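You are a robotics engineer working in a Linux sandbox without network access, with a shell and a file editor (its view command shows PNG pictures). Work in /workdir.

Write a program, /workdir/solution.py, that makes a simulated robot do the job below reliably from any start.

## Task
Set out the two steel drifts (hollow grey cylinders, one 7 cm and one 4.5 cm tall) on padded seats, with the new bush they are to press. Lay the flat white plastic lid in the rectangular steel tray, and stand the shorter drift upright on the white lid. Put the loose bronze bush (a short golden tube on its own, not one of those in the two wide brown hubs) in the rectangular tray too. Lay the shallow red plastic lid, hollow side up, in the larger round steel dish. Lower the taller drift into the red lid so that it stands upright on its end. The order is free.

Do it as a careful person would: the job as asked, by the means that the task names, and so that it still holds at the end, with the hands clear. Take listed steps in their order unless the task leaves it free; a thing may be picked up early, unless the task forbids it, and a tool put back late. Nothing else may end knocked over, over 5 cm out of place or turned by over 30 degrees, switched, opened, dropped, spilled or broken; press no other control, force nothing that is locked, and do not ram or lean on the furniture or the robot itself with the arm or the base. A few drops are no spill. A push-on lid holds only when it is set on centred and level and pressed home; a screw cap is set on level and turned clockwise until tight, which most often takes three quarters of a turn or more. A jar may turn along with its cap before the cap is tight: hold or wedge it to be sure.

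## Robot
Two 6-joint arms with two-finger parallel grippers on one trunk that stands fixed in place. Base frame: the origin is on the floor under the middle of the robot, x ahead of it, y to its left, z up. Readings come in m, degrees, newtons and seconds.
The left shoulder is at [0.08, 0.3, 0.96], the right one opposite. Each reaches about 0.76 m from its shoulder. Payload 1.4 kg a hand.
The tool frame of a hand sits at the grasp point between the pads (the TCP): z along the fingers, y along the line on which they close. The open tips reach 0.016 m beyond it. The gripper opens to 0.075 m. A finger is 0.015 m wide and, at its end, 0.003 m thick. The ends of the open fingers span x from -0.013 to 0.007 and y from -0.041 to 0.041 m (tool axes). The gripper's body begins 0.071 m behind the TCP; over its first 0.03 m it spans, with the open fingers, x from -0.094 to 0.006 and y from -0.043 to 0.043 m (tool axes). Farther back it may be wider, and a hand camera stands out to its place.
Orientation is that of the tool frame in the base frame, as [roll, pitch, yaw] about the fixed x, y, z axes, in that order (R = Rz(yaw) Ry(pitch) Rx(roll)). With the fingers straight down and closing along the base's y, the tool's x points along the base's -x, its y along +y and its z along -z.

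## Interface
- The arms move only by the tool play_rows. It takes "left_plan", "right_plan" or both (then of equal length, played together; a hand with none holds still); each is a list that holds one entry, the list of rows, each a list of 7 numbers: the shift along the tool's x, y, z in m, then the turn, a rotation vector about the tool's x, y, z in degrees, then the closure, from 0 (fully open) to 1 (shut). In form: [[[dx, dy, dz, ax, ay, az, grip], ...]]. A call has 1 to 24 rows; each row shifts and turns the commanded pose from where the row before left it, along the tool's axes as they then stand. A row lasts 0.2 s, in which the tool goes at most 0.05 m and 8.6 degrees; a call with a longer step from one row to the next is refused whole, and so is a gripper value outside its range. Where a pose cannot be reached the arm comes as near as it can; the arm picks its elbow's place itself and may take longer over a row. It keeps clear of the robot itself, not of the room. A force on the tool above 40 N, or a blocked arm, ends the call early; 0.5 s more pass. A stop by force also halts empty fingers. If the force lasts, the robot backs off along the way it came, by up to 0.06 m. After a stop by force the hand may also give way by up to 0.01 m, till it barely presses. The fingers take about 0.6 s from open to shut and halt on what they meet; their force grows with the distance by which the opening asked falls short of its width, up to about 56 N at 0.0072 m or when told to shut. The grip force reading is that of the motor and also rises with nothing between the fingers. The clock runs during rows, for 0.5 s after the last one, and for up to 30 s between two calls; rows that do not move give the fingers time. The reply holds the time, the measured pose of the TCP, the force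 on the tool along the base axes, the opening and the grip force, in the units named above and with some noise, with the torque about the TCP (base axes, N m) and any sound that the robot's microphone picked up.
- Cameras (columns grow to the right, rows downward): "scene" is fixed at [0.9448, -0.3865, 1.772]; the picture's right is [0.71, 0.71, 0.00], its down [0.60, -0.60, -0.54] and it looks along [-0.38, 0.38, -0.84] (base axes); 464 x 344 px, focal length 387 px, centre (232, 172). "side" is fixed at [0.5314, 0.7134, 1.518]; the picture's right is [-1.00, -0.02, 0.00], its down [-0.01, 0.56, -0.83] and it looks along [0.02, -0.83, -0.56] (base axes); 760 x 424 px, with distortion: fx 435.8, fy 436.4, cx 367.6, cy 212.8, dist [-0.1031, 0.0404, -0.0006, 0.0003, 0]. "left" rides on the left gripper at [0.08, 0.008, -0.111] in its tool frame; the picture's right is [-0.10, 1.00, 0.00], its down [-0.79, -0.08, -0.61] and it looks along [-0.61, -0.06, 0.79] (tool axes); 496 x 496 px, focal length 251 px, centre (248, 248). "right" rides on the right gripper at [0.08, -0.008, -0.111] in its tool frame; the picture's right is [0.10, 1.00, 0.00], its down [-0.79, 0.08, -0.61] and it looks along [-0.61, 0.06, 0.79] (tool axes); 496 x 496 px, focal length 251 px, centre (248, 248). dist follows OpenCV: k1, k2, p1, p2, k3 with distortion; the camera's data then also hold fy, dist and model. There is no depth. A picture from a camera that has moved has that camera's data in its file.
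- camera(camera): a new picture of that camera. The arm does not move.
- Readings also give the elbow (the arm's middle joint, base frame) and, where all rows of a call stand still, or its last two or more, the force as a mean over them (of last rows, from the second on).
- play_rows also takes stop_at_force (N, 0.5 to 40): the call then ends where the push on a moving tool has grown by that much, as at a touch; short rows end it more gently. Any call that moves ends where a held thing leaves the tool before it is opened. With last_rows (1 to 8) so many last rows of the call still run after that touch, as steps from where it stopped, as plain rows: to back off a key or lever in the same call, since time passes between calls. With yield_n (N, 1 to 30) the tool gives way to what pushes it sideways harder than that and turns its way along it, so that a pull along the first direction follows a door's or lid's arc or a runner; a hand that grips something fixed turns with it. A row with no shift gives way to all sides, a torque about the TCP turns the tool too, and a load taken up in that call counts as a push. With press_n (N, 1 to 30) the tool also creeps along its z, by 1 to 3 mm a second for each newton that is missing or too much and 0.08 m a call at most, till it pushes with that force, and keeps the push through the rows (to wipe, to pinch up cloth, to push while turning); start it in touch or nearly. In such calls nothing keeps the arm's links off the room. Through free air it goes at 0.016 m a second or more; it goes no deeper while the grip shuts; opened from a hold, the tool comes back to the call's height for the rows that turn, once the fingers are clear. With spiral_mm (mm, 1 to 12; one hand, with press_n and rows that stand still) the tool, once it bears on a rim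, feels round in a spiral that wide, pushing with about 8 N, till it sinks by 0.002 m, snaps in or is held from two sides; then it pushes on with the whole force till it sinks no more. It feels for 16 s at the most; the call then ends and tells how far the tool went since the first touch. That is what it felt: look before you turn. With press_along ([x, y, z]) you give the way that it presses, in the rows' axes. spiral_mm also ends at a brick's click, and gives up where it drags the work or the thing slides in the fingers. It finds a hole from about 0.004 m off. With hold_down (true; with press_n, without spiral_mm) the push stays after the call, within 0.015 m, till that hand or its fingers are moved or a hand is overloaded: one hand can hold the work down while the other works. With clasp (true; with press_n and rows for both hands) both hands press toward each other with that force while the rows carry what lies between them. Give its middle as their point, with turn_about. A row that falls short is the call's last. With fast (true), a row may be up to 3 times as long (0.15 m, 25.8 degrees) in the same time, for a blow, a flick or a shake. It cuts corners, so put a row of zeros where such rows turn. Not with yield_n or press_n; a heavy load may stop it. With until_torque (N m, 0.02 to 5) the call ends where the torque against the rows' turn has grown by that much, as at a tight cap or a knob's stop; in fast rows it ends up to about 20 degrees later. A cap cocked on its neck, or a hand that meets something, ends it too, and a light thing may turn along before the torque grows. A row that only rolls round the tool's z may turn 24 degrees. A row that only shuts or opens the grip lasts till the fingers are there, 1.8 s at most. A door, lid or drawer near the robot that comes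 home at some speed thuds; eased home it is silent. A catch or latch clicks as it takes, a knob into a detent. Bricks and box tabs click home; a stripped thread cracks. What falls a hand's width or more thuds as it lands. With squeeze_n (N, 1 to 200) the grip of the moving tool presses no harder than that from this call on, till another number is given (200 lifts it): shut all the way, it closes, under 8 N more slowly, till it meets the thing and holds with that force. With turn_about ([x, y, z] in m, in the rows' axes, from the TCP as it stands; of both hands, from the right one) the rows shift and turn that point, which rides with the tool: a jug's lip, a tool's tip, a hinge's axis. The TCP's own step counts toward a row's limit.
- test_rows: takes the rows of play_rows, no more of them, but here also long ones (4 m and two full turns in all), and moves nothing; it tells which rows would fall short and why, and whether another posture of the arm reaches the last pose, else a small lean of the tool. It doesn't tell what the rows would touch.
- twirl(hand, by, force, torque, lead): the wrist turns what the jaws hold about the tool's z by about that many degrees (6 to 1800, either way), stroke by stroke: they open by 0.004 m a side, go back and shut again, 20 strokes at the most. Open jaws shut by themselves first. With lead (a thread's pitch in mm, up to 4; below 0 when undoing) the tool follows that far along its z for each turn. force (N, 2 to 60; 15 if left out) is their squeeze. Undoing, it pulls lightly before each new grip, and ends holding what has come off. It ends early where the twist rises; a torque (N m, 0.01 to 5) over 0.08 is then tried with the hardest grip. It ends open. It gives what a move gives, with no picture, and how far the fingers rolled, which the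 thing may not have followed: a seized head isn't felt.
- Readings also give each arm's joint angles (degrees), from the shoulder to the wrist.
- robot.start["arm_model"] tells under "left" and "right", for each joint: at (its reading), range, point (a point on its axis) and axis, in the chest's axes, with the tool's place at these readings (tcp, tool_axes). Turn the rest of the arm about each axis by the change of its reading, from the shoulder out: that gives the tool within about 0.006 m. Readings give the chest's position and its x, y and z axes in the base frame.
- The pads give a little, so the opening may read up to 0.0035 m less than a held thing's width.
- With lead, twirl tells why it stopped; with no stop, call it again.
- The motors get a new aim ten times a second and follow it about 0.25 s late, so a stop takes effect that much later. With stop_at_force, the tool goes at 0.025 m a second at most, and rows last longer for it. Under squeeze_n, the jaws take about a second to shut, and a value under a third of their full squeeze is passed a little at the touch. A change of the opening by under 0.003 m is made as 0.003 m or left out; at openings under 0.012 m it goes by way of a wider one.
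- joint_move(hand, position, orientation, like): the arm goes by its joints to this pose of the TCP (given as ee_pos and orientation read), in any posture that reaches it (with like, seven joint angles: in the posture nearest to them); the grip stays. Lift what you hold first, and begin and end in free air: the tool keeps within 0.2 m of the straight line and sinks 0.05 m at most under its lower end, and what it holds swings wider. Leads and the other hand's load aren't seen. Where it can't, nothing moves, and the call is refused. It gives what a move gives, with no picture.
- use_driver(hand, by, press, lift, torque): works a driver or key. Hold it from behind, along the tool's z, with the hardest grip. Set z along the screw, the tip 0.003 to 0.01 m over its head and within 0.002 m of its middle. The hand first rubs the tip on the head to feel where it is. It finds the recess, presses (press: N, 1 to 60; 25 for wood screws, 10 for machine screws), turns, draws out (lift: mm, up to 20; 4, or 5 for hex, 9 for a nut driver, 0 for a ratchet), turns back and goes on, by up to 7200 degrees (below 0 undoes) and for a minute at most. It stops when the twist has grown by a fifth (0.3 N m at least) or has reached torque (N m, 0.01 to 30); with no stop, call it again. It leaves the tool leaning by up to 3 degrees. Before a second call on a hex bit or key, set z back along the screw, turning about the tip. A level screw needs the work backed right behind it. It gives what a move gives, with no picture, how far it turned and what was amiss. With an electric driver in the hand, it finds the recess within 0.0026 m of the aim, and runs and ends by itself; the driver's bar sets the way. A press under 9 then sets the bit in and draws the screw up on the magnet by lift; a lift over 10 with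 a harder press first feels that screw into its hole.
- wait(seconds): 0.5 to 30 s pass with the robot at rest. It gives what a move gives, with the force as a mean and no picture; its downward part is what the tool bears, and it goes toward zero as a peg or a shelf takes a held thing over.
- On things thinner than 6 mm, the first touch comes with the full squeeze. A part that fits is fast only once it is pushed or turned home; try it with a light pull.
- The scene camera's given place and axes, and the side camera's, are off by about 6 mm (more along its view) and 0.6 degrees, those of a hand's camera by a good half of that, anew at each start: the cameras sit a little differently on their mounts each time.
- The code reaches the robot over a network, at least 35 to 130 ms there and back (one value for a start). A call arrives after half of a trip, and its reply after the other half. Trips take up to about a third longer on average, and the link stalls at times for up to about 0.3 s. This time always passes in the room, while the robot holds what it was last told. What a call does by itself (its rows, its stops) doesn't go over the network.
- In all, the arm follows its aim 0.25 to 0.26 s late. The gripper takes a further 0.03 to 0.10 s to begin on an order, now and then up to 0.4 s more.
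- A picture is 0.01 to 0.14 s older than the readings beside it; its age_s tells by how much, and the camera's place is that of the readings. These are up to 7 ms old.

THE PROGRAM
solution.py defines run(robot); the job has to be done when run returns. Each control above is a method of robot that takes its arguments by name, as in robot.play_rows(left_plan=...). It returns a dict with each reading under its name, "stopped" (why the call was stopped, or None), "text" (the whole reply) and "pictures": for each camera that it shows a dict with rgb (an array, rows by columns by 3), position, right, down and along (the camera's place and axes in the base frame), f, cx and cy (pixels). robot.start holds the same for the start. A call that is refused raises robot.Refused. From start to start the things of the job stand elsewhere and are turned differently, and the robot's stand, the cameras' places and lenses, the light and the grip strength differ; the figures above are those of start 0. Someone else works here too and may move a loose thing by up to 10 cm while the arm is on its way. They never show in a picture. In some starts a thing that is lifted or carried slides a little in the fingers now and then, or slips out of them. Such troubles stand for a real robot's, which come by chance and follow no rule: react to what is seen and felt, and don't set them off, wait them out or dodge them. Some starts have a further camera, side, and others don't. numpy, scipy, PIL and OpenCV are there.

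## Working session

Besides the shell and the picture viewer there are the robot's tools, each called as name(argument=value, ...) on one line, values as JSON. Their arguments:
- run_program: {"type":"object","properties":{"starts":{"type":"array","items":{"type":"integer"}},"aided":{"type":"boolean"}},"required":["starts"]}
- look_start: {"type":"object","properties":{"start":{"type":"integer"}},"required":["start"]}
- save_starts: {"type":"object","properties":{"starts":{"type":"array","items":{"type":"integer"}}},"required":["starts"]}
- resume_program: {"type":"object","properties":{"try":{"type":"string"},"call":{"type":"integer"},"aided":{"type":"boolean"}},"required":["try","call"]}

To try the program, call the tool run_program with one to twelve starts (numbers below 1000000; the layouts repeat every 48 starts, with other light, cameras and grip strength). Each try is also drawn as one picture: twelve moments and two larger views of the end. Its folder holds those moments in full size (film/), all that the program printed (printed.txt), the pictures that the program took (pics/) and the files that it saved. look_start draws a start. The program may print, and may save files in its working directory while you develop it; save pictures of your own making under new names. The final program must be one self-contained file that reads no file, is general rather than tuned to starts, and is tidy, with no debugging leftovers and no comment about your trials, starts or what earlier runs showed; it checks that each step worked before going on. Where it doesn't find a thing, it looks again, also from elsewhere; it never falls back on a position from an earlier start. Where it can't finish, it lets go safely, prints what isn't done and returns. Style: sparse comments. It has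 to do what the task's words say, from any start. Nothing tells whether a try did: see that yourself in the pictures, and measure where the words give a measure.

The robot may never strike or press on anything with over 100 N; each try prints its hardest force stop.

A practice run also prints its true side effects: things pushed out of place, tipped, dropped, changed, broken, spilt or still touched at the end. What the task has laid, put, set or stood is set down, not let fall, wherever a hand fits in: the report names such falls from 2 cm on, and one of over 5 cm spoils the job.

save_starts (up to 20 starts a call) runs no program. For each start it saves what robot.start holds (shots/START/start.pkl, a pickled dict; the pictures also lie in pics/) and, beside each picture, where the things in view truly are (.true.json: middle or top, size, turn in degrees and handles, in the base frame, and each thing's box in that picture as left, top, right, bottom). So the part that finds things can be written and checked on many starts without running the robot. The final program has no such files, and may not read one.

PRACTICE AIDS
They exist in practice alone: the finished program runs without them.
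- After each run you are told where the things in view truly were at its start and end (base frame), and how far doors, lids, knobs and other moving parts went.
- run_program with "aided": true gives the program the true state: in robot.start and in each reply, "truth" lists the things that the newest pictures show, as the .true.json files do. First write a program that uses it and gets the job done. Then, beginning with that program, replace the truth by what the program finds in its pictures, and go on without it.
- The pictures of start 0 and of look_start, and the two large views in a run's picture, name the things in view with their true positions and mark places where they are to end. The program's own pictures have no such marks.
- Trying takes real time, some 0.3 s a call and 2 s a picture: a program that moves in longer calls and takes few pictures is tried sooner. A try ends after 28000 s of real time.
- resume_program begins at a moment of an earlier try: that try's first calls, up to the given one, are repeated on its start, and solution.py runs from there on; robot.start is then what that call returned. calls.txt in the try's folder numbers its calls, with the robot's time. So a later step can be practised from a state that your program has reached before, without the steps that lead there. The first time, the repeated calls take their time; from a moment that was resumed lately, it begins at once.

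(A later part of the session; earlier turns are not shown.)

```bash
cd /workdir; cat src/g_plan.py
```

```text
# How standing things are held: fingertip height over the foot and lead past the axis, spare opening to
# take and to leave, squeeze, and how far the thing may lean when set down.
Grip = namedtuple("Grip", "height lead take leave squeeze lean")
GRIPS = {
    "bush": Grip(0.008, 0.002, 0.027, 0.007, 25, 9),
    "red lid": Grip(0.003, 0.002, 0.007, 0.007, 22, 12),
    "short drift": Grip(0.023, 0.005, 0.039, 0.024, 200, 3),
    "tall drift": Grip(0.044, 0.005, 0.043, 0.028, 200, 3),
}
Way = namedtuple("Way", "pose gap width entry")
Goal = namedtuple("Goal", "spots stance")
TILTS = range(40, 74, 3)
SWINGS = (0, 8, -8, 16, -16, 25, -25, 40, -40)
FALLEN_GRIPS = ([(tilt, 0) for tilt in (61, 55, 67, 73, 49, 40, 30, 20, 82, 90, 110, 125, 140, 150)]
                + [(tilt, 180) for tilt in (30, 40, 55, 70, 90, 120)] + [(90, 90), (90, -90)])
OVERHEAD = 0.975


def choose(arm, candidates, gap, path_margin, ignore=()):
    """The (score, pose) with the most room and reach for its cost, out of (cost, pose) pairs."""
    if not candidates:
        return -1.0, None
    costs, poses = np.array([c for c, _ in candidates]), stacked([pose for _, pose in candidates])
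    bound = np.minimum(reach(arm, poses) + 0.001, ROOM)
    able = bound > -0.003
    bound[able] = np.minimum(bound[able], room(arm.world, (poses[0][able], poses[1][able]), gap, ignore=ignore))
    winner = -1.0, None
    for k in np.argsort(costs - bound)[:40]:
        if bound[k] - costs[k] <= winner[0] + 0.0003:
            break
        pose = candidates[k][1]
        winner = max(winner, (min(bound[k], path_margin(pose)) - costs[k], pose), key=first)
    return winner


def shifted(pose, shift):
    return pose[0] + shift, pose[1]


def overhead(arm, pose, load=None):
    """The pose lifted until the hand and its load are above everything."""
    points = np.vstack(hand_points(MAX_GAP) + (() if load is None else (load,)))
    return raised(arm, pose, max(pose[0][2], OVERHEAD - (points @ pose[1][2]).min()))


def above(arm, pose, height):
    """On the slant along which the shoulder alone lowers the hand to the pose."""
    return shifted(pose, height * (UP - 0.4 * heading(bearing(arm.side, pose[0]))))


def run_up(pose):
    return shifted(pose, 0.012 * UP - 0.035 * pose[1][:, 2])


def in_tool(pose, frame):
    return (frame[0] - pose[0]) @ pose[1], pose[1].T @ frame[1]


def tool_at(frame, held):
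    R = frame[1] @ held[1].T
    return frame[0] - R @ held[0], R


def load_points(name, held):
    return placed(held, body_points(name))


def side_grips(arm, name):
    """Ways to hold a standing thing: a cost, the width between the pads, and the (cost, pose) pairs that do it."""
    foot, grip = arm.world.place(name), GRIPS[name]
    for tilt in sorted(TILTS, key=lambda t: abs(t - 49)):
        candidates = []
        for swing in SWINGS + (60, -60):
            azimuth = bearing(arm.side, foot) + swing
            R = attitude(azimuth, tilt)
            candidates.append((abs(swing) * 5e-5, (foot + grip.height * UP + grip.lead * heading(azimuth) - R @ TIP, R)))
        yield abs(tilt - 49) * 5e-5, 2 * SHAPES[name][0], candidates


def fallen_grips(arm, name):
    """The same for a fallen thing: from all round its axis, across it or by its ends."""
    (origin, axes), (radius, length, _) = arm.world.frame(name), SHAPES[name]
    for tilt, roll in FALLEN_GRIPS:
        height = GRIPS[name].height + 0.008 if roll == 0 and tilt <= 90 else length / 2
        candidates = []
        for spin, depth in product(range(0, 360, 10), (0.012, 0.008, 0.005)):
            R, ahead = attitude(spin, tilt, roll), heading(spin)
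            p = height * UP + (depth - abs(ahead @ R @ (TIP - HEEL)) / 2) * ahead - R @ (TIP + HEEL) / 2
            if tilt_of(axes @ R) < 75:
                candidates.append((0.4 * (0.012 - depth), (origin + axes @ p, axes @ R)))
        yield 0.0, length if abs(roll) == 90 else 2 * radius, candidates


def plan_take(arm, name, gap, candidates):
    def path_margin(pose):
        path = [overhead(arm, run_up(pose)), run_up(pose), pose, overhead(arm, pose)]
        return min(room_along(arm.world, path, gap, ignore=[name]), clearance(arm.world, placed(pose, swept(gap)), [name]))

    return choose(arm, candidates, gap, path_margin, [name])


def standing(arm, name, held, spot):
    """(cost, tool axes) pairs with which a held thing stands near a spot; the bush may also lie."""
    allowed = GRIPS[name].lean
    tilts = range(31, 74, 6) if name == "bush" else tilt_of(held[1].T) + np.arange(-allowed, allowed + 1, 3)
    for tilt, swing in product(tilts, SWINGS):
        R = attitude(bearing(arm.side, spot) + swing, tilt)
        lean = np.degrees(np.arccos(np.clip(R[2] @ held[1][:, 2], -1, 1)))
        lean = abs((lean + 45) % 90 - 45) if name == "bush" else lean
        if lean < allowed + 4:
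            yield abs(swing) * 5e-5 + 0.002 * lean / allowed, R


def lying(arm, name, held, spot, turns=range(0, 360, 20)):
    """The same for laying a drift down."""
    for turn, spin in product(turns, range(0, 360, 10)):
        R = tipped(bearing(arm.side, spot) + turn, 90) @ rot(UP * np.radians(spin)) @ held[1].T
        roll = posture(arm.side, spot, R)[0][5]
        if tilt_of(R) < 70 and abs(roll) < 110:
            yield abs(roll) * 1e-5, R


def crosswise(arm, name, held, spot):
    """Lying across the arm's reach, where the wrist can take a drift so as to stand it up."""
    return lying(arm, name, held, spot, (-108, -95, 95, 108))


def anyhow(arm, name, held, spot):
    return [(0.0, attitude(bearing(arm.side, spot), tilt)) for tilt in range(20, 70, 10)]


def plan_set(arm, name, held, width, goal):
    """The pose that puts a held thing on one of the goal's spots."""
    load, gap = load_points(name, held), leaving(name, width, goal)
    candidates, drops = [], [0] if "drift" in name and goal.stance is standing else [0, 0.005, 0.01]
    for turn_cost, R in goal.stance(arm, name, held, np.mean([spot for _, spot in goal.spots], 0)):
        offset = np.r_[(R @ middle(name, held))[:2], (load @ R[2]).min()]
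        candidates += [(cost + turn_cost + 0.3 * drop, (spot + drop * UP - offset, R))
                       for (cost, spot), drop in product(goal.spots, drops)]

    def path_margin(pose):
        down = [overhead(arm, above(arm, pose, 0.03), load), above(arm, pose, 0.03), above(arm, pose, 0.015)]
        away = [pose, run_up(pose), overhead(arm, run_up(pose))]
        return min(room_along(arm.world, down, gap, load, flat), room_along(arm.world, away, gap, None, flat))

    flat = ["white lid"]
    return choose(arm, candidates, gap, path_margin, flat)


def leaving(name, width, goal):
    return min(MAX_GAP, width + (GRIPS[name].leave if goal.stance is standing else 0.012))


def seat_goal(arm, name):
    """Where a thing may stand on its seat."""
    world, seat = arm.world, SEATS[name]
    origin, axes = world.frame(seat)
    origin = origin + floor_of(seat) * UP
    if name == "white lid":
        spots = [(0.1 * (0.012 - x) + 0.009 * (y < 0), origin + axes @ [x, y, 0]) for x in (0.012, 0.005) for y in (0.027, -0.027)]
        return Goal([(cost - min(0, clearance(world, spot + body_points(name), [name, seat])), spot) for cost, spot in spots], standing)
    if seat == "tray":
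        spots = origin + np.mgrid[-0.03:0.03:7j, -0.054:0.054:13j, 0:0:1j].reshape(3, -1).T @ axes.T
        if not world.upright("white lid") or world.seat("white lid") != "tray":
            spots = spots[(spots - origin) @ axes[:, 1] < -0.04]
        gaps = clearance(world, spots[:, None] + body_points(name) + 0.002 * UP, [name])
        return Goal([(0.5 * max(0, ROOM - gap), spot) for gap, spot in zip(gaps, spots) if gap > 0.002], standing)
    play, price = {"white lid": (0.016, 0.15), "dish": (0.021, 0.1), "red lid": (0.004, 0.6)}[seat]
    ways = [heading(a) * r for r in (play / 2, play) for a in range(0, 360, 45)]
    return Goal([(price * np.linalg.norm(way), origin + way) for way in [np.zeros(3)] + ways], standing)


def free_spots(world, name, costs):
    """The cheapest few (cost, place) pairs on the free strip along the bench's edge."""
    spots = np.mgrid[0.04:0.1:4j, -0.42:0.42:43j, BENCH:BENCH:1j].reshape(3, -1).T
    spots[:, 0] -= world.past_edge(spots * [0, 1, 0])
    cost = costs(spots) + 0.03 * np.maximum(0, 0.06 - world.past_edge(spots))
    for other in set(world.level) - {name}:
        frame = world.frame(other)
        apart = np.linalg.norm((spots - middle(other, frame))[:, :2], axis=1) - SHAPES[other][0] - SHAPES[name][0]
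        cost += 0.15 * np.maximum(0, 0.06 - apart)
    return [(cost[k] - cost.min(), spots[k]) for k in np.argsort(cost)[:5]]


def aside_goal(arm, name):
    """Standing on the bench near its seat, out of the lanes along which the hands go to the containers."""
    containers = [arm.world.place(other) for other in CONTAINERS if other in arm.world.level]
    own = CONTAINERS[name in ("red lid", "tall drift")]

    def costs(spots):
        cost = 0.1 * np.maximum(0, np.linalg.norm(spots - arm_base(arm.side), axis=1) - 0.58)
        for place in containers:
            side = "left" if place[1] > 0 else "right"
            cost += 0.05 * np.maximum(0, 0.09 - abs((spots - place) @ heading(bearing(side, place) + 90)))
        return cost + (0.02 * abs(spots[:, 1] - arm.world.place(own)[1]) if own in arm.world.level else 0)

    return Goal(free_spots(arm.world, name, costs), standing)


def lying_goal(arm, name):
    """Lying on the bench near the shoulder."""
    def costs(spots):
        return 0.1 * np.maximum(0.42, np.linalg.norm(spots - arm_base(arm.side), axis=1))

    return Goal(free_spots(arm.world, name, costs), lying)


def turning_goal(arm, name):
    return lying_goal(arm, name)._replace(stance=crosswise)


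def last_resort(arm, name):
    return lying_goal(arm, name)._replace(stance=anyhow)


def plan_carry(arm, name, goal):
    """The best (score, way) to take a thing such that it can also be put down at the goal."""
    world, winner = arm.world, (-1.0, None)
    frame = world.frame(name)
    for cost, width, candidates in (side_grips if world.upright(name) else fallen_grips)(arm, name):
        if not (candidates and goal.spots and any(goal.stance(arm, name, in_tool(candidates[0][1], frame), goal.spots[0][1]))):
            continue
        for gap in sorted({min(MAX_GAP, width + spare) for spare in (GRIPS[name].take, 0.014)}, reverse=True):
            price = cost + 0.5 * max(0, min(0.024, GRIPS[name].take) - gap + width)
            score, pose = plan_take(arm, name, gap, candidates) if ROOM - price > winner[0] else winner
            if score - price > max(winner[0], -0.005):
                with world.supposing(gone=name):
                    there = plan_set(arm, name, in_tool(pose, frame), width, goal)[0]
                winner = max(winner, (min(score, there) - price, Way(pose, gap, width, run_up(pose)[0] - pose[0])), key=first)
                if there < score:
                    break
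    return winner


def bite(name, middles, axes):
    """How deep between the pads a drift lies, and how far from square to them, all in the tool frame."""
    radius, length, _ = SHAPES[name]
    skew = np.arcsin(np.clip(abs(axes[:, 1]), 0, 1))
    usable = np.maximum(0, length / 2 - 0.003 - radius * np.tan(skew))
    x, _, z = (middles + np.linspace(-usable, usable, 15)[..., None] * axes).T
    depth = np.min([TIP[2] - z, TIP[0] - x, x - HEEL[0], z + 0.015], 0)
    return np.sort(depth, 1)[:, -3], np.degrees(skew)


def plan_extract(arm, name):
    """(score, way) pairs for picking a drift out of a tight place; the jaws may turn it as they close."""
    world, rng = arm.world, np.random.default_rng(0)
    (radius, length, _), frame = SHAPES[name], world.frame(name)
    centre = middle(name, frame)
    slant = above(arm, (centre, LEVEL), 0.035)[0] - centre

    def judge(trials, gap):
        R = attitude(bearing(arm.side, centre) + trials[:, 0], trials[:, 1], trials[:, 2])
        p, entry = centre - np.einsum("kij,kj->ki", R, trials[:, 3:]), slant - R[..., 1] * (slant @ R)[:, 1:2]
        axes = frame[1][:, 2] @ R
        depth, skew = bite(name, trials[:, 3:], axes)
        endwise = (skew > 55) & (length < 0.05)
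        cost = 0.5 * np.maximum(0, 0.006 - depth) + 2 * np.maximum(0, 0.002 - depth)
        cost += 0.1 * np.maximum(0, abs(unit(axes[:, ::2])[:, 1]) - 0.88) * ~endwise + 0.1 * abs(trials[:, 4])
        cost += np.interp(np.where(endwise, 90 - skew, skew), [0, 25, 42, 90], [0, 0.001, 0.003, 0.05])
        score = np.minimum(0.7 * reach(arm, (p, R)) - 0.002, 0.006) - cost
        for share in (0, 0.3, 0.6):
            able = score > max(-0.015, np.sort(score)[-200] if share else -1)
            pose = (p + share * entry)[able], R[able]
            fingers = (placed(pose, hand_points(round(gap, 3))[0]) - frame[0]) @ frame[1]
            margin = np.minimum(room(world, pose, gap, None if share else swept(gap), [name]),
                                distance_to(name, beyond_rim(name, fingers), fingers[..., 2]).min(1))
            score[able] = np.minimum(score[able], margin - cost[able])
            score[~able] -= 0.03
        k = score.argmax()
        return score, Way((p[k], R[k]), gap, length if endwise[k] else 2 * radius, entry[k])

    spread = np.array([30, 15, 0 if world.upright(name) else 35, 0.012, 0.006, 0.012])
    for gap in np.linspace(2 * radius + 0.009, MAX_GAP, 4):
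        trials = [0, 50, 0, 0, 0, 0.008] + spread * rng.normal(size=(4000, 6))
        for jitter in (0.3, 0.15, 0.08, 0.04):
            trials = trials[np.argsort(-judge(trials, gap)[0])[:30]]
            trials = np.vstack([trials] + [trials + jitter * spread * rng.normal(size=trials.shape) for _ in range(15)])
        scores, way = judge(trials, gap)
        yield scores.max(), way


def squared(name, held, width):
    """A thing's frame in the tool frame once the jaws have centred it and turned it square."""
    radius, length, _ = SHAPES[name]
    axis = held[1][:, 2]
    aim = unit(axis * ([1, 0, 1] if width == 2 * radius else [0, 1, 0]))
    axes = rot(unit(np.cross(axis, aim)) * np.arccos(min(1, axis @ aim))) @ held[1]
    return middle(name, held) * [1, 0, 1] - axes[:, 2] * length / 2, axes


WALL_GAP, WALL_SLOPE = 0.03, np.radians(10)


def plan_slide(arm, name, shift):
    """The pose that pinches a container's wall so as to slide it."""
    world, (radius, top, _) = arm.world, SHAPES[name]
    (origin, axes), inside = world.frame(name), world.contents(name)
    trail = origin + np.linspace(0.25, 1, 4)[:, None, None] * shift
    apart = [beyond_rim(name, (placed(world.frame(other), body_points(other)) - trail) @ axes).min()
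             for other in world.level if other not in inside]
    free = min(apart + [world.past_edge(origin + shift) - radius])
    points, normals = ring(name, radius - 0.005, 72)
    candidates = []
    for (point, normal), sense, tilt in product(zip(points, normals @ axes.T), (1, -1), (30, 40, 50, 60)):
        along, tip = np.cross(UP, normal), origin + axes @ point + (top - 0.016) * UP
        azimuth = np.degrees(np.arctan2(sense * along[1], sense * along[0]))
        swing, R = azimuth - bearing(arm.side, tip), rot(WALL_SLOPE * along) @ attitude(azimuth, tilt)
        if abs(swing) < 45:
            candidates.append((abs(swing) * 5e-5 + abs(tilt - 40) * 5e-5, (tip - R @ TIP, R)))

    def path_margin(pose):
        path = [pose, shifted(pose, shift), overhead(arm, shifted(pose, shift))]
        return min(free, room_along(world, [overhead(arm, pose), pose], WALL_GAP), room(world, pose, 0.012) + 0.008,
                   room_along(world, path, WALL_GAP, ignore=inside), reach(arm, path[1]))

    return choose(arm, candidates, WALL_GAP, path_margin)


HOOK_GAP, PINCH_GAP, SLIP_GAP = 0.05, 0.04, 0.012
LID_RADIUS, LID_INSET, LID_READY = SHAPES["white lid"][0], 0.015, 0.024


def hook_lead(tilt):
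    """How far beyond the white lid's middle the fingertips are when they bear on its far edge."""
    return np.sqrt(LID_RADIUS ** 2 - HOOK_GAP ** 2 / 4) + 0.004 * np.tan(np.radians(tilt))


def plan_hook(arm):
    """The pose behind the white lid from which it is drawn to the bench's edge."""
    world, lid = arm.world, arm.world.place("white lid")
    candidates = []
    for azimuth, tilt in product(range(-50, 51, 10), range(30, 55, 4)):
        R = attitude(azimuth, tilt)
        pose = lid + (hook_lead(tilt) + 0.007) * heading(azimuth) - R @ TIP, R
        candidates.append((abs(azimuth) * 8e-5 + abs(tilt - 42) * 5e-5, pose))

    def path_margin(pose):
        ahead = forward(pose)
        way = -((world.past_edge(lid) - LID_INSET) / ahead[0] + 0.007) * ahead
        trail = lid + np.linspace(0.4, 1, 8)[:, None, None] * way + body_points("white lid")
        return min(room_along(world, [overhead(arm, pose), pose, shifted(pose, way)], HOOK_GAP, ignore=["white lid"]),
                   clearance(world, trail, ["white lid"]).min() + 0.008)

    return choose(arm, candidates, HOOK_GAP, path_margin, ["white lid"])


def forward(pose):
    return unit(pose[1][:, 2] * [1, 1, 0])


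def pinching(world, azimuth, tilt, roll):
    """The pose with one finger over and one under the overhanging part of the white lid."""
    lid, R, ahead = world.place("white lid"), attitude(azimuth, tilt, roll), heading(azimuth)
    fingers = hand_points(PINCH_GAP)[0] @ R.T
    low = fingers[fingers @ R[:, 1] * R[2, 1] < 0] + (LID_RADIUS - 0.004) * -ahead + lid
    back = max(0, (world.past_edge(low).max() + 0.005) / ahead[0])
    return lid + 0.003 * UP - (LID_RADIUS - 0.004 + back) * ahead, R


def plan_pinch(arm):
    world, candidates = arm.world, []
    for azimuth, tilt, roll in product(range(-45, 46, 15), (84, 78, 72, 66), (90, -90)):
        pose = pinching(world, azimuth, tilt, roll)
        overlap = LID_RADIUS + TIP[2] - np.linalg.norm((pose[0] - world.place("white lid"))[:2])
        hinge = posture(arm.side, *backed(pose))[2][3]
        if overlap > 0.011 and np.hypot(max(0, hinge[0] - 0.14), max(0, hinge[2] - 0.94)) > 0.055:
            candidates.append((0.5 * (0.02 - overlap) + (84 - tilt) * 2e-4 + abs(azimuth) * 2e-5 + (roll < 0) * 0.001, pose))

    def path_margin(pose):
        path = [overhead(arm, backed(pose)), backed(pose), pose]
        return min(room_along(world, path, PINCH_GAP, ignore=["white lid"]), reach(arm, stacked(path)).min() + 0.007)

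    return choose(arm, candidates, PINCH_GAP, path_margin, ["white lid"])


def backed(pose):
    return shifted(pose, -0.03 * forward(pose))


def plan_lay(arm, held, goal):
    """The pose that rests the white lid's far edge such that the lid will lie on one of the goal's spots."""
    world, load = arm.world, load_points("white lid", held)
    candidates = []
    for (cost, spot), swing, tilt in product(goal.spots, range(-32, 25, 8), range(43, 66, 3)):
        azimuth = bearing(arm.side, spot) + swing
        R = attitude(azimuth, tilt, 90 * np.sign(held[1][1, 2]))
        toe = spot + LID_RADIUS * heading(azimuth)
        candidates.append((cost + (65 - tilt) * 2e-4, (toe - R @ held[0] - LID_RADIUS * R[:, 2], R)))

    def path_margin(pose):
        return min(room_along(world, [overhead(arm, above(arm, pose, 0.03), load), above(arm, pose, 0.03), pose], SLIP_GAP),
                   room_along(world, [pose, slid_out(pose), overhead(arm, slid_out(pose))], SLIP_GAP))

    return choose(arm, candidates, SLIP_GAP, path_margin)


def pinched(up, ahead=LID_RADIUS):
    """The white lid's frame in the tool frame when it is pinched."""
    return np.array([0, -up * 0.0025, ahead]), rot([-up * np.pi / 2, 0, 0])


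def plan_white_lid(arm):
    """The worst score of the moves that the white lid still needs."""
    near = arm.world.past_edge(arm.world.place("white lid")) < LID_READY
    score, pose = plan_pinch(arm) if near else plan_hook(arm)
    if pose is None:
        return score
    with arm.world.supposing(gone="white lid"):
        return min(score + 0.003 * near, plan_lay(arm, pinched(1), seat_goal(arm, "white lid"))[0] + 0.002)


def slid_out(pose):
    return shifted(pose, 0.002 * UP - 0.028 * pose[1][:, 2])
```

```bash
cd /workdir; cat src/i_watch.py src/j_moves.py
```

```text
# Where a hand looks from: ahead of its start, out from the middle, and its azimuth inward.
VANTAGES = [(0.08, 0.19, 8), (0.14, 0.12, 12), (0.04, 0.3, -4), (0.1, 0.06, 0)]


def peering(arm, place):
    """The steepest pose over a place that the arm reaches with ease, if there is one."""
    poses = [(np.r_[place[:2], BENCH + 0.14], attitude(bearing(arm.side, place), tilt)) for tilt in range(25, 65, 5)]
    return next((pose for pose in poses if reach(arm, pose) > 0.012), None)


class Setback(Exception):
    """A step did not work; the things must be looked for again."""


class Watcher:
    """Moves the hands through free air and keeps the estimate of the world up to date."""

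    def __init__(self, robot):
        self.robot, self.world = robot, World(robot.start)
        self.arms = {side: Arm(robot, self.world, side) for side in SIGN}
        self.home = {side: (arm.pose()[0] + [-0.03, 0, 0.18], attitude(0, 40)) for side, arm in self.arms.items()}
        self.doubts, self.odds, self.dropped = Counter(), Counter(), set()

    def note(self, *a):
        pass

    def at_large(self):
        return [name for name in SHAPES if all(not arm.holds or arm.holds.name != name for arm in self.arms.values())]

    def missing(self):
        return [name for name in self.at_large() if name not in self.world.level]

    def load(self, arm):
        return load_points(arm.holds.name, arm.holds.frame) if arm.holds else None

    def holding(self, arm):
        return arm.holds and 0.8 * arm.holds.width - 0.001 < arm.gap < arm.holds.width + 0.001

    def check_hold(self, arm):
        if arm.holds and not self.holding(arm):
            raise Setback(f"the {arm.holds.name} is not between the fingers")

    def go(self, arm, *poses, **options):
        if not arm.move(*poses, **options):
            raise Setback(f"the {arm.side} hand was stopped ({arm.reply['stopped'] or 'it did not follow'})")
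        self.check_hold(arm)

    def cross(self, arm, target):
        """Bring the hand over a pose, nowhere higher than the things on the way require."""
        start, load = arm.pose(), self.load(arm)
        step = 0.015 if arm.holds else 0.025
        p, R = swung(arm.side, start, target, step)
        lowest = (R[:, 2] @ np.vstack(hand_points(MAX_GAP) + ((load,) if arm.holds else ())).T).min(1)
        height, free = np.maximum(p[:, 2], BENCH + 0.12 - lowest), True
        for level in BENCH + np.arange(0.11, 0.075 if self.missing() else 0.015, -0.005):
            trial = np.maximum(p[:, 2], level - lowest)
            free = free & (room(self.world, raised(arm, (p, R), trial), arm.gap, load) > 0.016)
            height[free] = trial[free]
        apart = np.linalg.norm(p[:, None, :2] - p[:, :2], axis=-1)
        height = (height - np.maximum(apart - step, 0)).max(1)
        self.go(arm, *zip(*raised(arm, (p, R), height)), step=0.031)

    def picture(self, camera):
        """A new view, with the robot and what it holds masked out."""
        view = View(camera, self.robot.camera(camera=camera)["pictures"][camera])
        if camera in SIGN:
            arm = self.arms[camera]
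            self.world.mask_hand(view, arm.gap)
            if arm.holds:
                hide(view, self.load(arm), 6)
            return view
        self.world.aim(view, self.world.x)
        ball = 0.04 * np.vstack([np.eye(3), -np.eye(3)])
        for arm in self.arms.values():
            joints = posture(arm.side, *arm.pose())[2][:5]
            joints = np.vstack([joints, placed(arm.pose(), np.array([[-OFFSET, 0, -0.1]]))])
            for part in [np.vstack([a + ball, b + ball]) for a, b in zip(joints, joints[1:])]:
                hide(view, part)
            for part in gripper_parts(arm.gap):
                hide(view, placed(arm.pose(), part))
        return view

    def watch(self, arm):
        return self.world.update(self.picture(arm.side))

    def confirm(self, arm, *names):
        """Look again, and give up the step if one of these things has gone from its place."""
        for name in names:
            self.world.loosen(name, 0.002)
        odds = self.watch(arm)
        for name in names:
            if odds.get(name, 0) < DOUBT - max(0, self.doubts[name] - 1):
                self.doubts[name] += 1
                raise Setback(f"the {name} is not where it was")

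    def rise(self):
        for side, arm in self.arms.items():
            self.go(arm, (self.home[side][0] - 0.09 * UP, attitude(0, 10)), self.home[side])

    def survey(self, vantage):
        """Look at the whole bench with every camera."""
        ahead, out, inward = vantage
        views = []
        for side, arm in self.arms.items():
            place = np.array([self.home[side][0][0] + 0.03 + ahead, out * SIGN[side], BENCH + 0.17])
            self.cross(arm, (place, attitude(-inward * SIGN[side], 35)))
            views.append(self.picture(side))
            for place in self.world.lost_at.values():
                pose = peering(arm, place - (0.11 - ahead / 2) * heading(bearing(side, place)))
                if pose and SIGN[side] * place[1] > -0.2:
                    self.cross(arm, pose)
                    views.append(self.picture(side))
            self.cross(arm, self.home[side])
            self.world.loosen(side, 0.004)
        views = [self.picture(camera) for camera in self.world.fixed] + views
        for name in self.world.level:
            self.world.loosen(name, 0.002)
        self.odds = take_stock(self.world, views, self.at_large())


class Handler(Watcher):
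    """The single moves: taking, carrying and setting down."""

    def descend(self, arm, pose, heights):
        """Come down toward a pose in steps, each of which mends the error of the last."""
        for height in heights:
            if arm.pose()[0][2] - pose[0][2] > height:
                self.go(arm, above(arm, pose, height), step=0.006)

    def bear_down(self, arm, pose, give):
        """Lower the hand from about this pose until something holds it up by `give`."""
        for depth in np.arange(give - 0.002, give + 0.016, 0.003):
            if not arm.push(shifted(pose, -depth * UP), step=0.004) or arm.read()[0][2] - arm.goal[0][2] > give:
                return

    def grasp(self, arm, name, width, squeeze, goals):
        arm.set_gap(0, squeeze_n=squeeze)
        arm.holds = Hold(name, width, squared(name, in_tool(arm.pose(), self.world.frame(name)), width), goals)
        del self.world.level[name]
        self.check_hold(arm)

    def release(self, arm, gap, spot, axes):
        name, arm.holds = arm.holds.name, None
        arm.set_gap(gap)
        self.dropped.discard(name)
        self.world.assume(name, resting(self.world, name, spot, axes), axes, 0.005)
        if self.world.seat(name):
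            self.world.loosen(self.world.seat(name), 0.003)

    def take(self, arm, name, way, goals):
        held = in_tool(way.pose, self.world.frame(name))

        def look():
            self.confirm(arm, name)
            return tool_at(self.world.frame(name), held)

        arm.set_gap(way.gap, squeeze_n=200)
        self.cross(arm, shifted(way.pose, way.entry + 0.04 * UP))
        pose = look()
        self.cross(arm, shifted(pose, way.entry))
        self.go(arm, shifted(pose, way.entry), step=0.015, tolerance=0.002)
        pose = look()
        if room(self.world, pose, way.gap, swept(way.gap), [name]) < -0.008:
            raise Setback(f"no room to take the {name}")
        self.go(arm, shifted(pose, 0.003 * UP), step=0.01, tolerance=0.0015)
        self.go(arm, pose, step=0.01)
        self.grasp(arm, name, way.width, GRIPS[name].squeeze, goals)
        self.go(arm, raised(arm, pose, pose[0][2] + 0.02), step=0.006, tolerance=0.004)
        self.watch(arm)

    def bring(self, arm):
        """Carry what the hand holds over the first of its goals that has room; return that goal and the final pose."""
        name, width, held, goals = arm.holds

        def plan():
            for make in (*goals, last_resort):
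                goal = make(arm, name)
                score, pose = plan_lay(arm, held, goal) if name == "white lid" else plan_set(arm, name, held, width, goal)
                self.note("plan", name, make.__name__, score, pose)
                if score > -0.006:
                    return goal, pose
            raise Setback(f"no room to put the {name} down")

        self.cross(arm, above(arm, plan()[1], 0.03))
        self.confirm(arm, *CONTAINERS)
        goal, pose = plan()
        self.cross(arm, above(arm, pose, 0.03))
        return goal, pose

    def set_down(self, arm):
        name, width, held, _ = arm.holds
        goal, pose = self.bring(arm)
        self.descend(arm, pose, (0.03, 0.022))
        self.watch(arm)
        self.descend(arm, pose, (0.014, 0.008, 0.003))
        points = placed(pose, self.load(arm))
        if points[:, 2].min() - self.world.surface(points.mean(0), name) < 0.003:
            self.bear_down(arm, pose, 0.012 if "drift" in name else 0.005)
        else:
            self.go(arm, pose, step=0.005)
        self.check_hold(arm)
        x, y, z = pose[1] @ held[1][:, 2]
        axes = LEVEL if abs(z) > 0.7 else tipped(np.degrees(np.arctan2(y, x)), 90)
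        self.release(arm, leaving(name, width, goal), placed(arm.pose(), self.load(arm)).mean(0), axes)
        self.go(arm, pose, run_up(pose), overhead(arm, run_up(pose)), step=0.01)
        self.watch(arm)

    def slide(self, arm, name, shift):
        """Pinch a container's wall and slide it over the bench."""
        held = in_tool(plan_slide(arm, name, shift)[1], self.world.frame(name))
        arm.set_gap(WALL_GAP, squeeze_n=200)
        self.cross(arm, shifted(tool_at(self.world.frame(name), held), 0.05 * UP))
        for height in (0.026, 0.0):
            self.confirm(arm, name)
            pose = tool_at(self.world.frame(name), held)
            self.go(arm, shifted(pose, height * UP), step=0.008, tolerance=0.002)
        try:
            arm.set_gap(0, squeeze_n=25)
            arm.move(shifted(pose, shift), step=0.003)
        finally:
            arm.set_gap(WALL_GAP)
        self.world.slide(name, arm.pose()[0] - pose[0])
        self.go(arm, overhead(arm, arm.pose()), step=0.008)
        self.watch(arm)

    def draw_to_edge(self, arm):
        """Hook the white lid from behind and draw it until it overhangs the bench."""
        arm.set_gap(HOOK_GAP, squeeze_n=200)
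        self.cross(arm, shifted(plan_hook(arm)[1], 0.06 * UP))
        self.confirm(arm, "white lid")
        score, pose = plan_hook(arm)
        if score < -0.002:
            raise Setback("no room to draw the white lid to the edge")
        lid = self.world.place("white lid")
        self.cross(arm, shifted(pose, 0.02 * UP))
        self.go(arm, shifted(pose, 0.02 * UP), step=0.015, tolerance=0.002)
        self.confirm(arm, "white lid")
        pose = shifted(pose, self.world.place("white lid") - lid)
        self.go(arm, shifted(pose, 0.008 * UP), step=0.005, tolerance=0.002)
        self.bear_down(arm, pose, 0.005)
        pressed, back, drawn = self.world.true_tool(arm.side, *arm.goal), -forward(pose), 0.0
        for _ in range(4):
            p, R = arm.pose()
            lid = p + R @ TIP + hook_lead(tilt_of(R)) * back
            left = (self.world.past_edge(lid) - LID_INSET - 0.002) / -back[0]
            if left < 0.002:
                break
            drawn += left
            arm.push(shifted(pressed, drawn * back))
        arm.push((p - 0.004 * back + 0.003 * UP, R))
        self.go(arm, (p - 0.008 * back + 0.03 * UP, R), step=0.01)
        self.world.assume("white lid", np.r_[lid[:2], BENCH], LEVEL, 0.005)
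        self.cross(arm, (lid * [1, 1, 0] - 0.07 * heading(0) + (BENCH + 0.08) * UP, attitude(0, 50)))
        self.confirm(arm, "white lid")

    def pinch(self, arm, goals):
        """Take the white lid by its overhang."""
        score, pose = plan_pinch(arm)
        self.note("pinch", score, pose)
        if score < 0:
            raise Setback("no room to pinch the white lid")
        arm.set_gap(PINCH_GAP, squeeze_n=200)
        self.cross(arm, shifted(backed(pose), 0.05 * UP))
        self.confirm(arm, "white lid")
        R = pose[1]
        pose = pinching(self.world, np.degrees(np.arctan2(R[1, 2], R[0, 2])), tilt_of(R), 90 * np.sign(R[2, 1]))
        self.go(arm, backed(pose), step=0.015, tolerance=0.003)
        self.go(arm, pose, step=0.008, tolerance=0.002)
        self.grasp(arm, "white lid", SHAPES["white lid"][1], 40, goals)
        arm.holds = arm.holds._replace(frame=pinched(np.sign(R[2, 1]), arm.holds.frame[0][2]))
        self.go(arm, shifted(pose, 0.035 * UP), step=0.008)

    def lay(self, arm):
        """Rest the white lid's far edge and let it slip off the lower finger."""
        _, pose = self.bring(arm)
        self.descend(arm, pose, (0.03, 0.018, 0.008))
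        self.bear_down(arm, pose, 0.004)
        self.check_hold(arm)
        p, R = arm.pose()
        self.release(arm, SLIP_GAP, p + R @ arm.holds.frame[0] + LID_RADIUS * (R[:, 2] - forward((p, R))), LEVEL)
        self.go(arm, slid_out((p, R)), step=0.003)
        self.go(arm, overhead(arm, slid_out((p, R))), step=0.015)
        self.watch(arm)
```

```bash
cd /workdir; cat src/k_job.py; cat dev/e10.py dev/xl.py dev/tr.py
```

```text
Option = namedtuple("Option", "score arm name way goals")
NO_OPTION = Option(-1.0, None, None, None, ())
EASY, TIGHT, FEASIBLE = 0.003, -0.0015, -0.004
LYING = turning_goal, lying_goal
# How far a container may be drawn, and by how much that must ease the next move.
SLIDES = (0.03, 0.002), (0.07, 0.004)


def best_of(options):
    best = NO_OPTION
    for option in options:
        best = max(best, option, key=first)
        if best.score > EASY:
            break
    return best


class Job(Handler):
    """Picks the next move from what the cameras show, until everything is on its seat."""

    def __init__(self, robot):
        super().__init__(robot)
        self.tries, self.detours, self.stations = Counter(), Counter(), {}

    def pending(self):
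        return [name for name in SEATS if not self.seated(name)]

    def seated(self, name):
        if name not in self.world.level or name in self.dropped or not (name == "bush" or self.world.upright(name)):
            return False
        return name in CONTAINERS or self.world.seat(name) == SEATS[name] and self.seated(SEATS[name])

    def movable(self):
        burdened = [self.world.seat(name) for name in self.world.level]
        return [name for name in self.pending() if name in self.world.level and name not in burdened and self.tries[name] < 9]

    def goals(self, name):
        """Where a thing may be put, the most useful place first."""
        return (seat_goal,) * self.seated(SEATS[name]) + (aside_goal,) + LYING * ("drift" in name)

    def nearest_first(self, *names):
        return sorted(self.arms.values(), key=lambda arm: -SIGN[arm.side] * sum(self.world.place(name)[1] for name in names))

    def carries(self, name, goal):
        """Each hand's best way to bring a thing to a goal."""
        goals = self.goals(name)
        for arm in self.nearest_first(name, SEATS[name] if goal is seat_goal else name):
            score, way = (plan_white_lid(arm), None) if name == "white lid" else plan_carry(arm, name, goal(arm, name))
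            yield Option(score, arm, name, way, goals[goals.index(goal):])

    def extractions(self):
        """Moves that get a drift out of a tight place, to wherever the hold then allows."""
        for name in [name for name in self.movable() if "drift" in name and self.detours[name] < 4]:
            idle = self.world.upright(name) and not self.world.seat(name)
            if idle and seat_goal not in self.goals(name):
                continue
            ways = [(score, way, arm) for arm in self.arms.values() for score, way in plan_extract(arm, name) if score > FEASIBLE]
            for score, way, arm in sorted(ways, key=first, reverse=True):
                loose = in_tool(way.pose, self.world.frame(name))
                held = squared(name, loose, way.width)
                goals = (seat_goal,) if idle else self.goals(name) if held[1][:, 2] @ loose[1][:, 2] > 0.995 else LYING
                with self.world.supposing(gone=name):
                    there = {goal: plan_set(arm, name, held, way.width, goal(arm, name))[0] for goal in goals}
                goals = [goal for goal in goals if there[goal] >= min(0, max(there.values()))]
                yield Option(min(score, there[goals[0]]), arm, name, way, goals)
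                if there[goals[0]] > score:
                    break

    def options(self):
        """Moves that bring a thing to its seat, or a fallen one nearer to standing."""
        for name in self.movable():
            upright, goals = self.world.upright(name), self.goals(name)
            if seat_goal in goals and (name != "white lid" or upright and not self.world.seat(name)):
                yield from self.carries(name, seat_goal)
            if not upright and name != "white lid" and self.detours[name] < 4:
                for goal, price in ((aside_goal, 0.004), (turning_goal, 0.007)):
                    if goal in goals:
                        yield from (option._replace(score=min(option.score, max(FEASIBLE / 2, option.score - price)))
                                    for option in self.carries(name, goal))

    def clearings(self, score):
        """Moves that set a standing thing aside, where that makes way for a better option."""
        for name in self.movable():
            if name != "white lid" and self.world.upright(name) and self.detours[name] < 2:
                option = best_of(self.carries(name, aside_goal))
                if option.score > score:
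                    spot = aside_goal(option.arm, name).spots[0][1]
                    with self.world.supposing(gone=name):
                        self.world.assume(name, spot, LEVEL, 0.001)
                        after = best_of(self.options()).score
                    yield option._replace(score=min(option.score, after - 0.003))

    def sliding(self, name, place):
        shift = place - self.world.place(name)
        return best_of(Option(plan_slide(arm, name, shift)[0], arm, name, shift, ()) for arm in self.nearest_first(name))

    def slidings(self, score):
        """Moves that draw a container nearer, where that makes way for a better option."""
        for (length, price), name in product(SLIDES, filter(self.world.upright, CONTAINERS)):
            station = self.stations.get(name, self.world.place(name))
            for azimuth in (bearing(self.nearest_first(name)[0].side, station), 0) if self.detours[name] < 3 else ():
                option = self.sliding(name, station - length * heading(azimuth))
                if option.score > max(score, 0) and np.linalg.norm(option.way) > 0.015:
                    with self.world.supposing():
                        self.world.slide(name, option.way)
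                        after = best_of(chain(self.options(), self.extractions())).score
                    yield option._replace(score=min(option.score, after - price))

    def displaced(self):
        return [name for name, station in self.stations.items()
                if name in self.world.level and np.linalg.norm(self.world.place(name) - station) > 0.04]

    def push_back(self):
        """Return a container that was drawn far to its station; false if there is none or no way to."""
        for name in self.displaced():
            station, place = self.stations[name], self.world.place(name)
            option = best_of(self.sliding(name, station + short * unit(place - station)) for short in (0.01, 0.025))
            if option.score > FEASIBLE and self.tries[name] < 4:
                self.tries[name] += 1
                self.slide(option.arm, name, option.way)
                return True
        return False

    def next_move(self):
        for name in [name for name in SEATS if name in self.dropped]:
            self.dropped.discard(name)
            if not self.seated(name) or name in GRIPS and best_of(self.carries(name, seat_goal)).score > 0:
                self.dropped.add(name)
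        best = best_of(self.options())
        if best.score < TIGHT:
            best = best_of([best, *self.clearings(best.score)])
        if best.score < 0:
            best = best_of([best, *self.extractions()])
        return best if best.score > 0 else best_of(chain([best], self.slidings(best.score)))

    def deliver(self, arm):
        name, _, _, goals = arm.holds
        arm.holds = arm.holds._replace(goals=[goal for goal in goals if goal in self.goals(name)])
        if name == "white lid":
            self.lay(arm)
        else:
            self.set_down(arm)

    def step(self):
        """Bring one thing nearer to its seat; false if there is no way to."""
        for arm in self.arms.values():
            if arm.holds:
                self.deliver(arm)
                return True
        score, arm, name, way, goals = self.next_move()
        self.note("OPTION", name, arm and arm.side, goals and goals[0].__name__, score, *(way[:3] if isinstance(way, Way) else [way]))
        if score < FEASIBLE:
            return False
        if name in CONTAINERS:
            self.detours[name] += 1
            self.stations.setdefault(name, self.world.place(name))
            self.slide(arm, name, way)
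            return True
        self.tries[name] += 1
        if name != "white lid":
            self.take(arm, name, way, goals)
        else:
            if self.world.past_edge(self.world.place(name)) > LID_READY:
                self.draw_to_edge(arm)
            if self.world.past_edge(self.world.place(name)) > LID_READY:
                raise Setback("the white lid does not overhang enough")
            self.pinch(arm, goals)
        self.detours[name] += goals[0] is not seat_goal
        self.deliver(arm)
        return True

    def recover(self):
        """Let go of what is not properly held and draw the hands away from the bench."""
        world = self.world
        for arm in self.arms.values():
            if arm.holds:
                arm.set_gap(0)
            if arm.holds and not self.holding(arm):
                name, place, arm.holds = arm.holds.name, arm.pose()[0], None
                arm.set_gap(min(MAX_GAP, arm.gap + 0.02), squeeze_n=200)
                self.dropped.add(name)
                world.lost_at[name] = place
                for other in world.level:
                    if np.linalg.norm((world.place(other) - place)[:2]) < 0.15:
                        world.loosen(other, 0.008)
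            pose = arm.pose()
            if pose[0][2] < BENCH + 0.1:
                clear = above(arm, pose, 0.03) if arm.holds else run_up(pose)
                arm.move(clear, overhead(arm, clear, self.load(arm)), step=0.01)

    def attempt(self, action):
        try:
            return action()
        except (Setback, self.robot.Refused) as setback:
            print(f"Setback: {setback}.")
            self.note("SETBACK", setback)
            self.recover()
            return True

    def advance(self, looks):
        """Look, then make one move; false if none was made."""
        self.survey(VANTAGES[looks % len(VANTAGES)])
        unsure = not self.world.edge or self.missing() and not looks
        return not unsure and self.step() if self.pending() else self.push_back()

    def retire(self):
        for arm in self.arms.values():
            if arm.holds:
                arm.holds = arm.holds._replace(goals=(aside_goal,))
                self.deliver(arm)
            self.cross(arm, self.home[arm.side])
        while self.push_back():
            self.survey(VANTAGES[0])

    def work(self):
        self.attempt(self.rise)
        looks = 0
        for _ in range(40):
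            looks = 0 if self.attempt(lambda: self.advance(looks)) else looks + 1
            if looks and not self.pending():
                return
            if looks > len(VANTAGES):
                break
        self.attempt(self.retire)


def run(robot):
    job = Job(robot)
    job.work()
    for name in job.pending():
        print(f"Not done: the {name} is not on its seat, the {SEATS[name]}.")
    for name in job.displaced():
        print(f"Not done: the {name} is not back in its place.")
import builtins
def err(w,n):
    if n not in TRUTH or n not in w.level: return ''
    t=np.degrees(np.arccos(w.frame(n)[1][2,2].clip(-1,1))); T=TRUTH[n]
    return '(%.0f,%.0f)'%tuple((middle(n,w.frame(n))-T[3])[:2]*1e3)+('T%.0f/%s'%(t,T[2]) if t>5 or (T[2] or 0)>5 else '')
_watch=Watcher.watch
def watch(s,arm):
    o=_watch(s,arm); LOG[-1][2]['solo']=1; w=s.world; x=''
    if arm.holds and arm.holds.name in FRESH:
        n=arm.holds.name; p,R=arm.pose(); c=(TRUTH[n][3]-p)-R@(arm.holds.frame[0]+arm.holds.frame[1][:,2]*SHAPES[n][1]/2); x='held off %s tilt %s'%(np.round(c*1e3),TRUTH[n][2])
    say('   see',s.robot.n,' '.join('%s%.1f%s'%(k[:2],v,err(w,k)) for k,v in o.items()),'d',np.round((arm.pose()[0]-arm.read()[0])*1e3),x); return o
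Watcher.watch=watch
_survey=Watcher.survey
def survey(s,v):
    _survey(s,v); w=s.world
    say('SURVEY',s.robot.n,' '.join('%s%.0f%s'%(k[:2],s.odds[k],err(w,k)) for k in w.level),'missing',[(k,TRUTH[k][3].tolist(),TRUTH[k][2]) for k in SHAPES if k not in w.level and k in TRUTH])
Watcher.survey=survey
def run(robot):
    r=Spy(robot); j=Job(r); J.append(j)
    try: j.work()
    finally: r.dump()
    print('pending',j.pending())
import pickle
np.set_printoptions(precision=4, suppress=True, linewidth=200)
def say(*a): print(*a,file=open('out.txt','a'))
LOG=[]; TRUTH={}; MOVES=[]; J=[]; FRESH={}
class Spy:
    def __init__(s,robot): s.r=robot; s.start=robot.start; s.Refused=robot.Refused; s.rd={k:v for k,v in robot.start.items() if k not in('pictures','text','truth','arm_model')}; TRUTH.update(truths(robot.start.get('truth',[]))); s.n=0
    def camera(s,**k):
        r=s.r.camera(**k); s.n+=1; r['rd']=dict(s.rd); r.pop('text',0); FRESH.clear(); FRESH.update(truths(r.get('truth',[]))); TRUTH.update(FRESH)
        if J: w=J[0].world; r['state']=dict(x=w.x.copy(),cov=w.cov.copy(),level=dict(w.level),stance=dict(w.stance),lost_at=dict(w.lost_at),edge=dict(w.edge),poses={k:(a.pose(),a.gap) for k,a in J[0].arms.items()},holds={k:tuple(a.holds)[:3] if a.holds else None for k,a in J[0].arms.items()},last=dict(w.last_seen))
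        r['known']=dict(TRUTH); LOG.append((s.n,k['camera'],r)); return r
    def play_rows(s,**k):
        r=s.r.play_rows(**k); s.n+=1; s.rd={a:v for a,v in r.items() if a not in('pictures','text','truth')}
        if r['stopped']: say('   STOP',s.n,r['stopped'][:140])
        x=[l for l in r['text'].split('\n') if not l.startswith(('left','right','chest','time','stop','truth')) and l.strip()]
        if x: say('   TEXT',s.n,str(x)[:200])
        return r
    def test_rows(s,**k): s.n+=1; return s.r.test_rows(**k)
    def dump(s): pickle.dump((s.start,LOG,MOVES),open('log.pkl','wb'))
_play=Arm.play
def play(s,poses,**o):
    ok=_play(s,poses,**o); MOVES.append((s.robot.n,s.side,s.command,s.goal,s.read(),s.pose(),s.reply[s.side+'_force'],s.gap)); return ok
Arm.play=play
def brief(x):
    if isinstance(x,tuple) and len(x)==2 and np.shape(x[1])==(3,3): return '%s az%.0f t%.0f'%(np.round(x[0],3),np.degrees(np.arctan2(x[1][1,2],x[1][0,2])),tilt_of(x[1]))
    if isinstance(x,float): return '%.4f'%x
    return x
def note(s,*a): say('#%d'%s.robot.n,*map(brief,a))
Watcher.note=note
def show(a,tag=''):
    p,R=a.pose(); q,Q=a.read(); L=a.reply
    say(f"  {tag} #{a.robot.n} {a.side[0]}",p,'t%.1f'%tilt_of(R),'err',np.round((q-a.goal[0])*1e3),'F',np.round(L[a.side+'_force']),'gap',a.gap,L[a.side+'_finger_force'],'slack %.0f/%.0f'%(posture(a.side,q,Q)[1]*1e3,posture(a.side,p,R)[1]*1e3))
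def wrap(cls,name):
    f=getattr(cls,name)
    def g(s,arm,*a,**k):
        try: return f(s,arm,*a,**k)
        finally: show(arm,name)
    setattr(cls,name,g)
for n in ('grasp','release','bear_down'): wrap(Handler,n)
def truths(T):
    out={}
    for t in T:
        if t['name']=='steel parts tray' and 'top' in t and 'tray' not in out: out['tray']=(np.r_[t['top'][:2],.9],np.radians((t.get('yaw',0)+180)%180-90),0,np.array(t['top']))
        if 'centre' not in t or 'size' not in t: continue
        n={'tub lid':'white lid','red lid':'red lid','spare bronze bush':'bush','steel parts dish':'dish','steel parts tray':'tray'}.get(t['name'])
        if t['name']=='bush drift': n='tall drift' if max(t['size'])>0.06 else 'short drift'
        if n: out[n]=(np.r_[t['centre'][:2],t['foot_top_z'][0]],np.radians((t.get('yaw',0)+180)%180-90) if n=='tray' else 0.0,t.get('tilt'),np.array(t['centre']))
    return out
```

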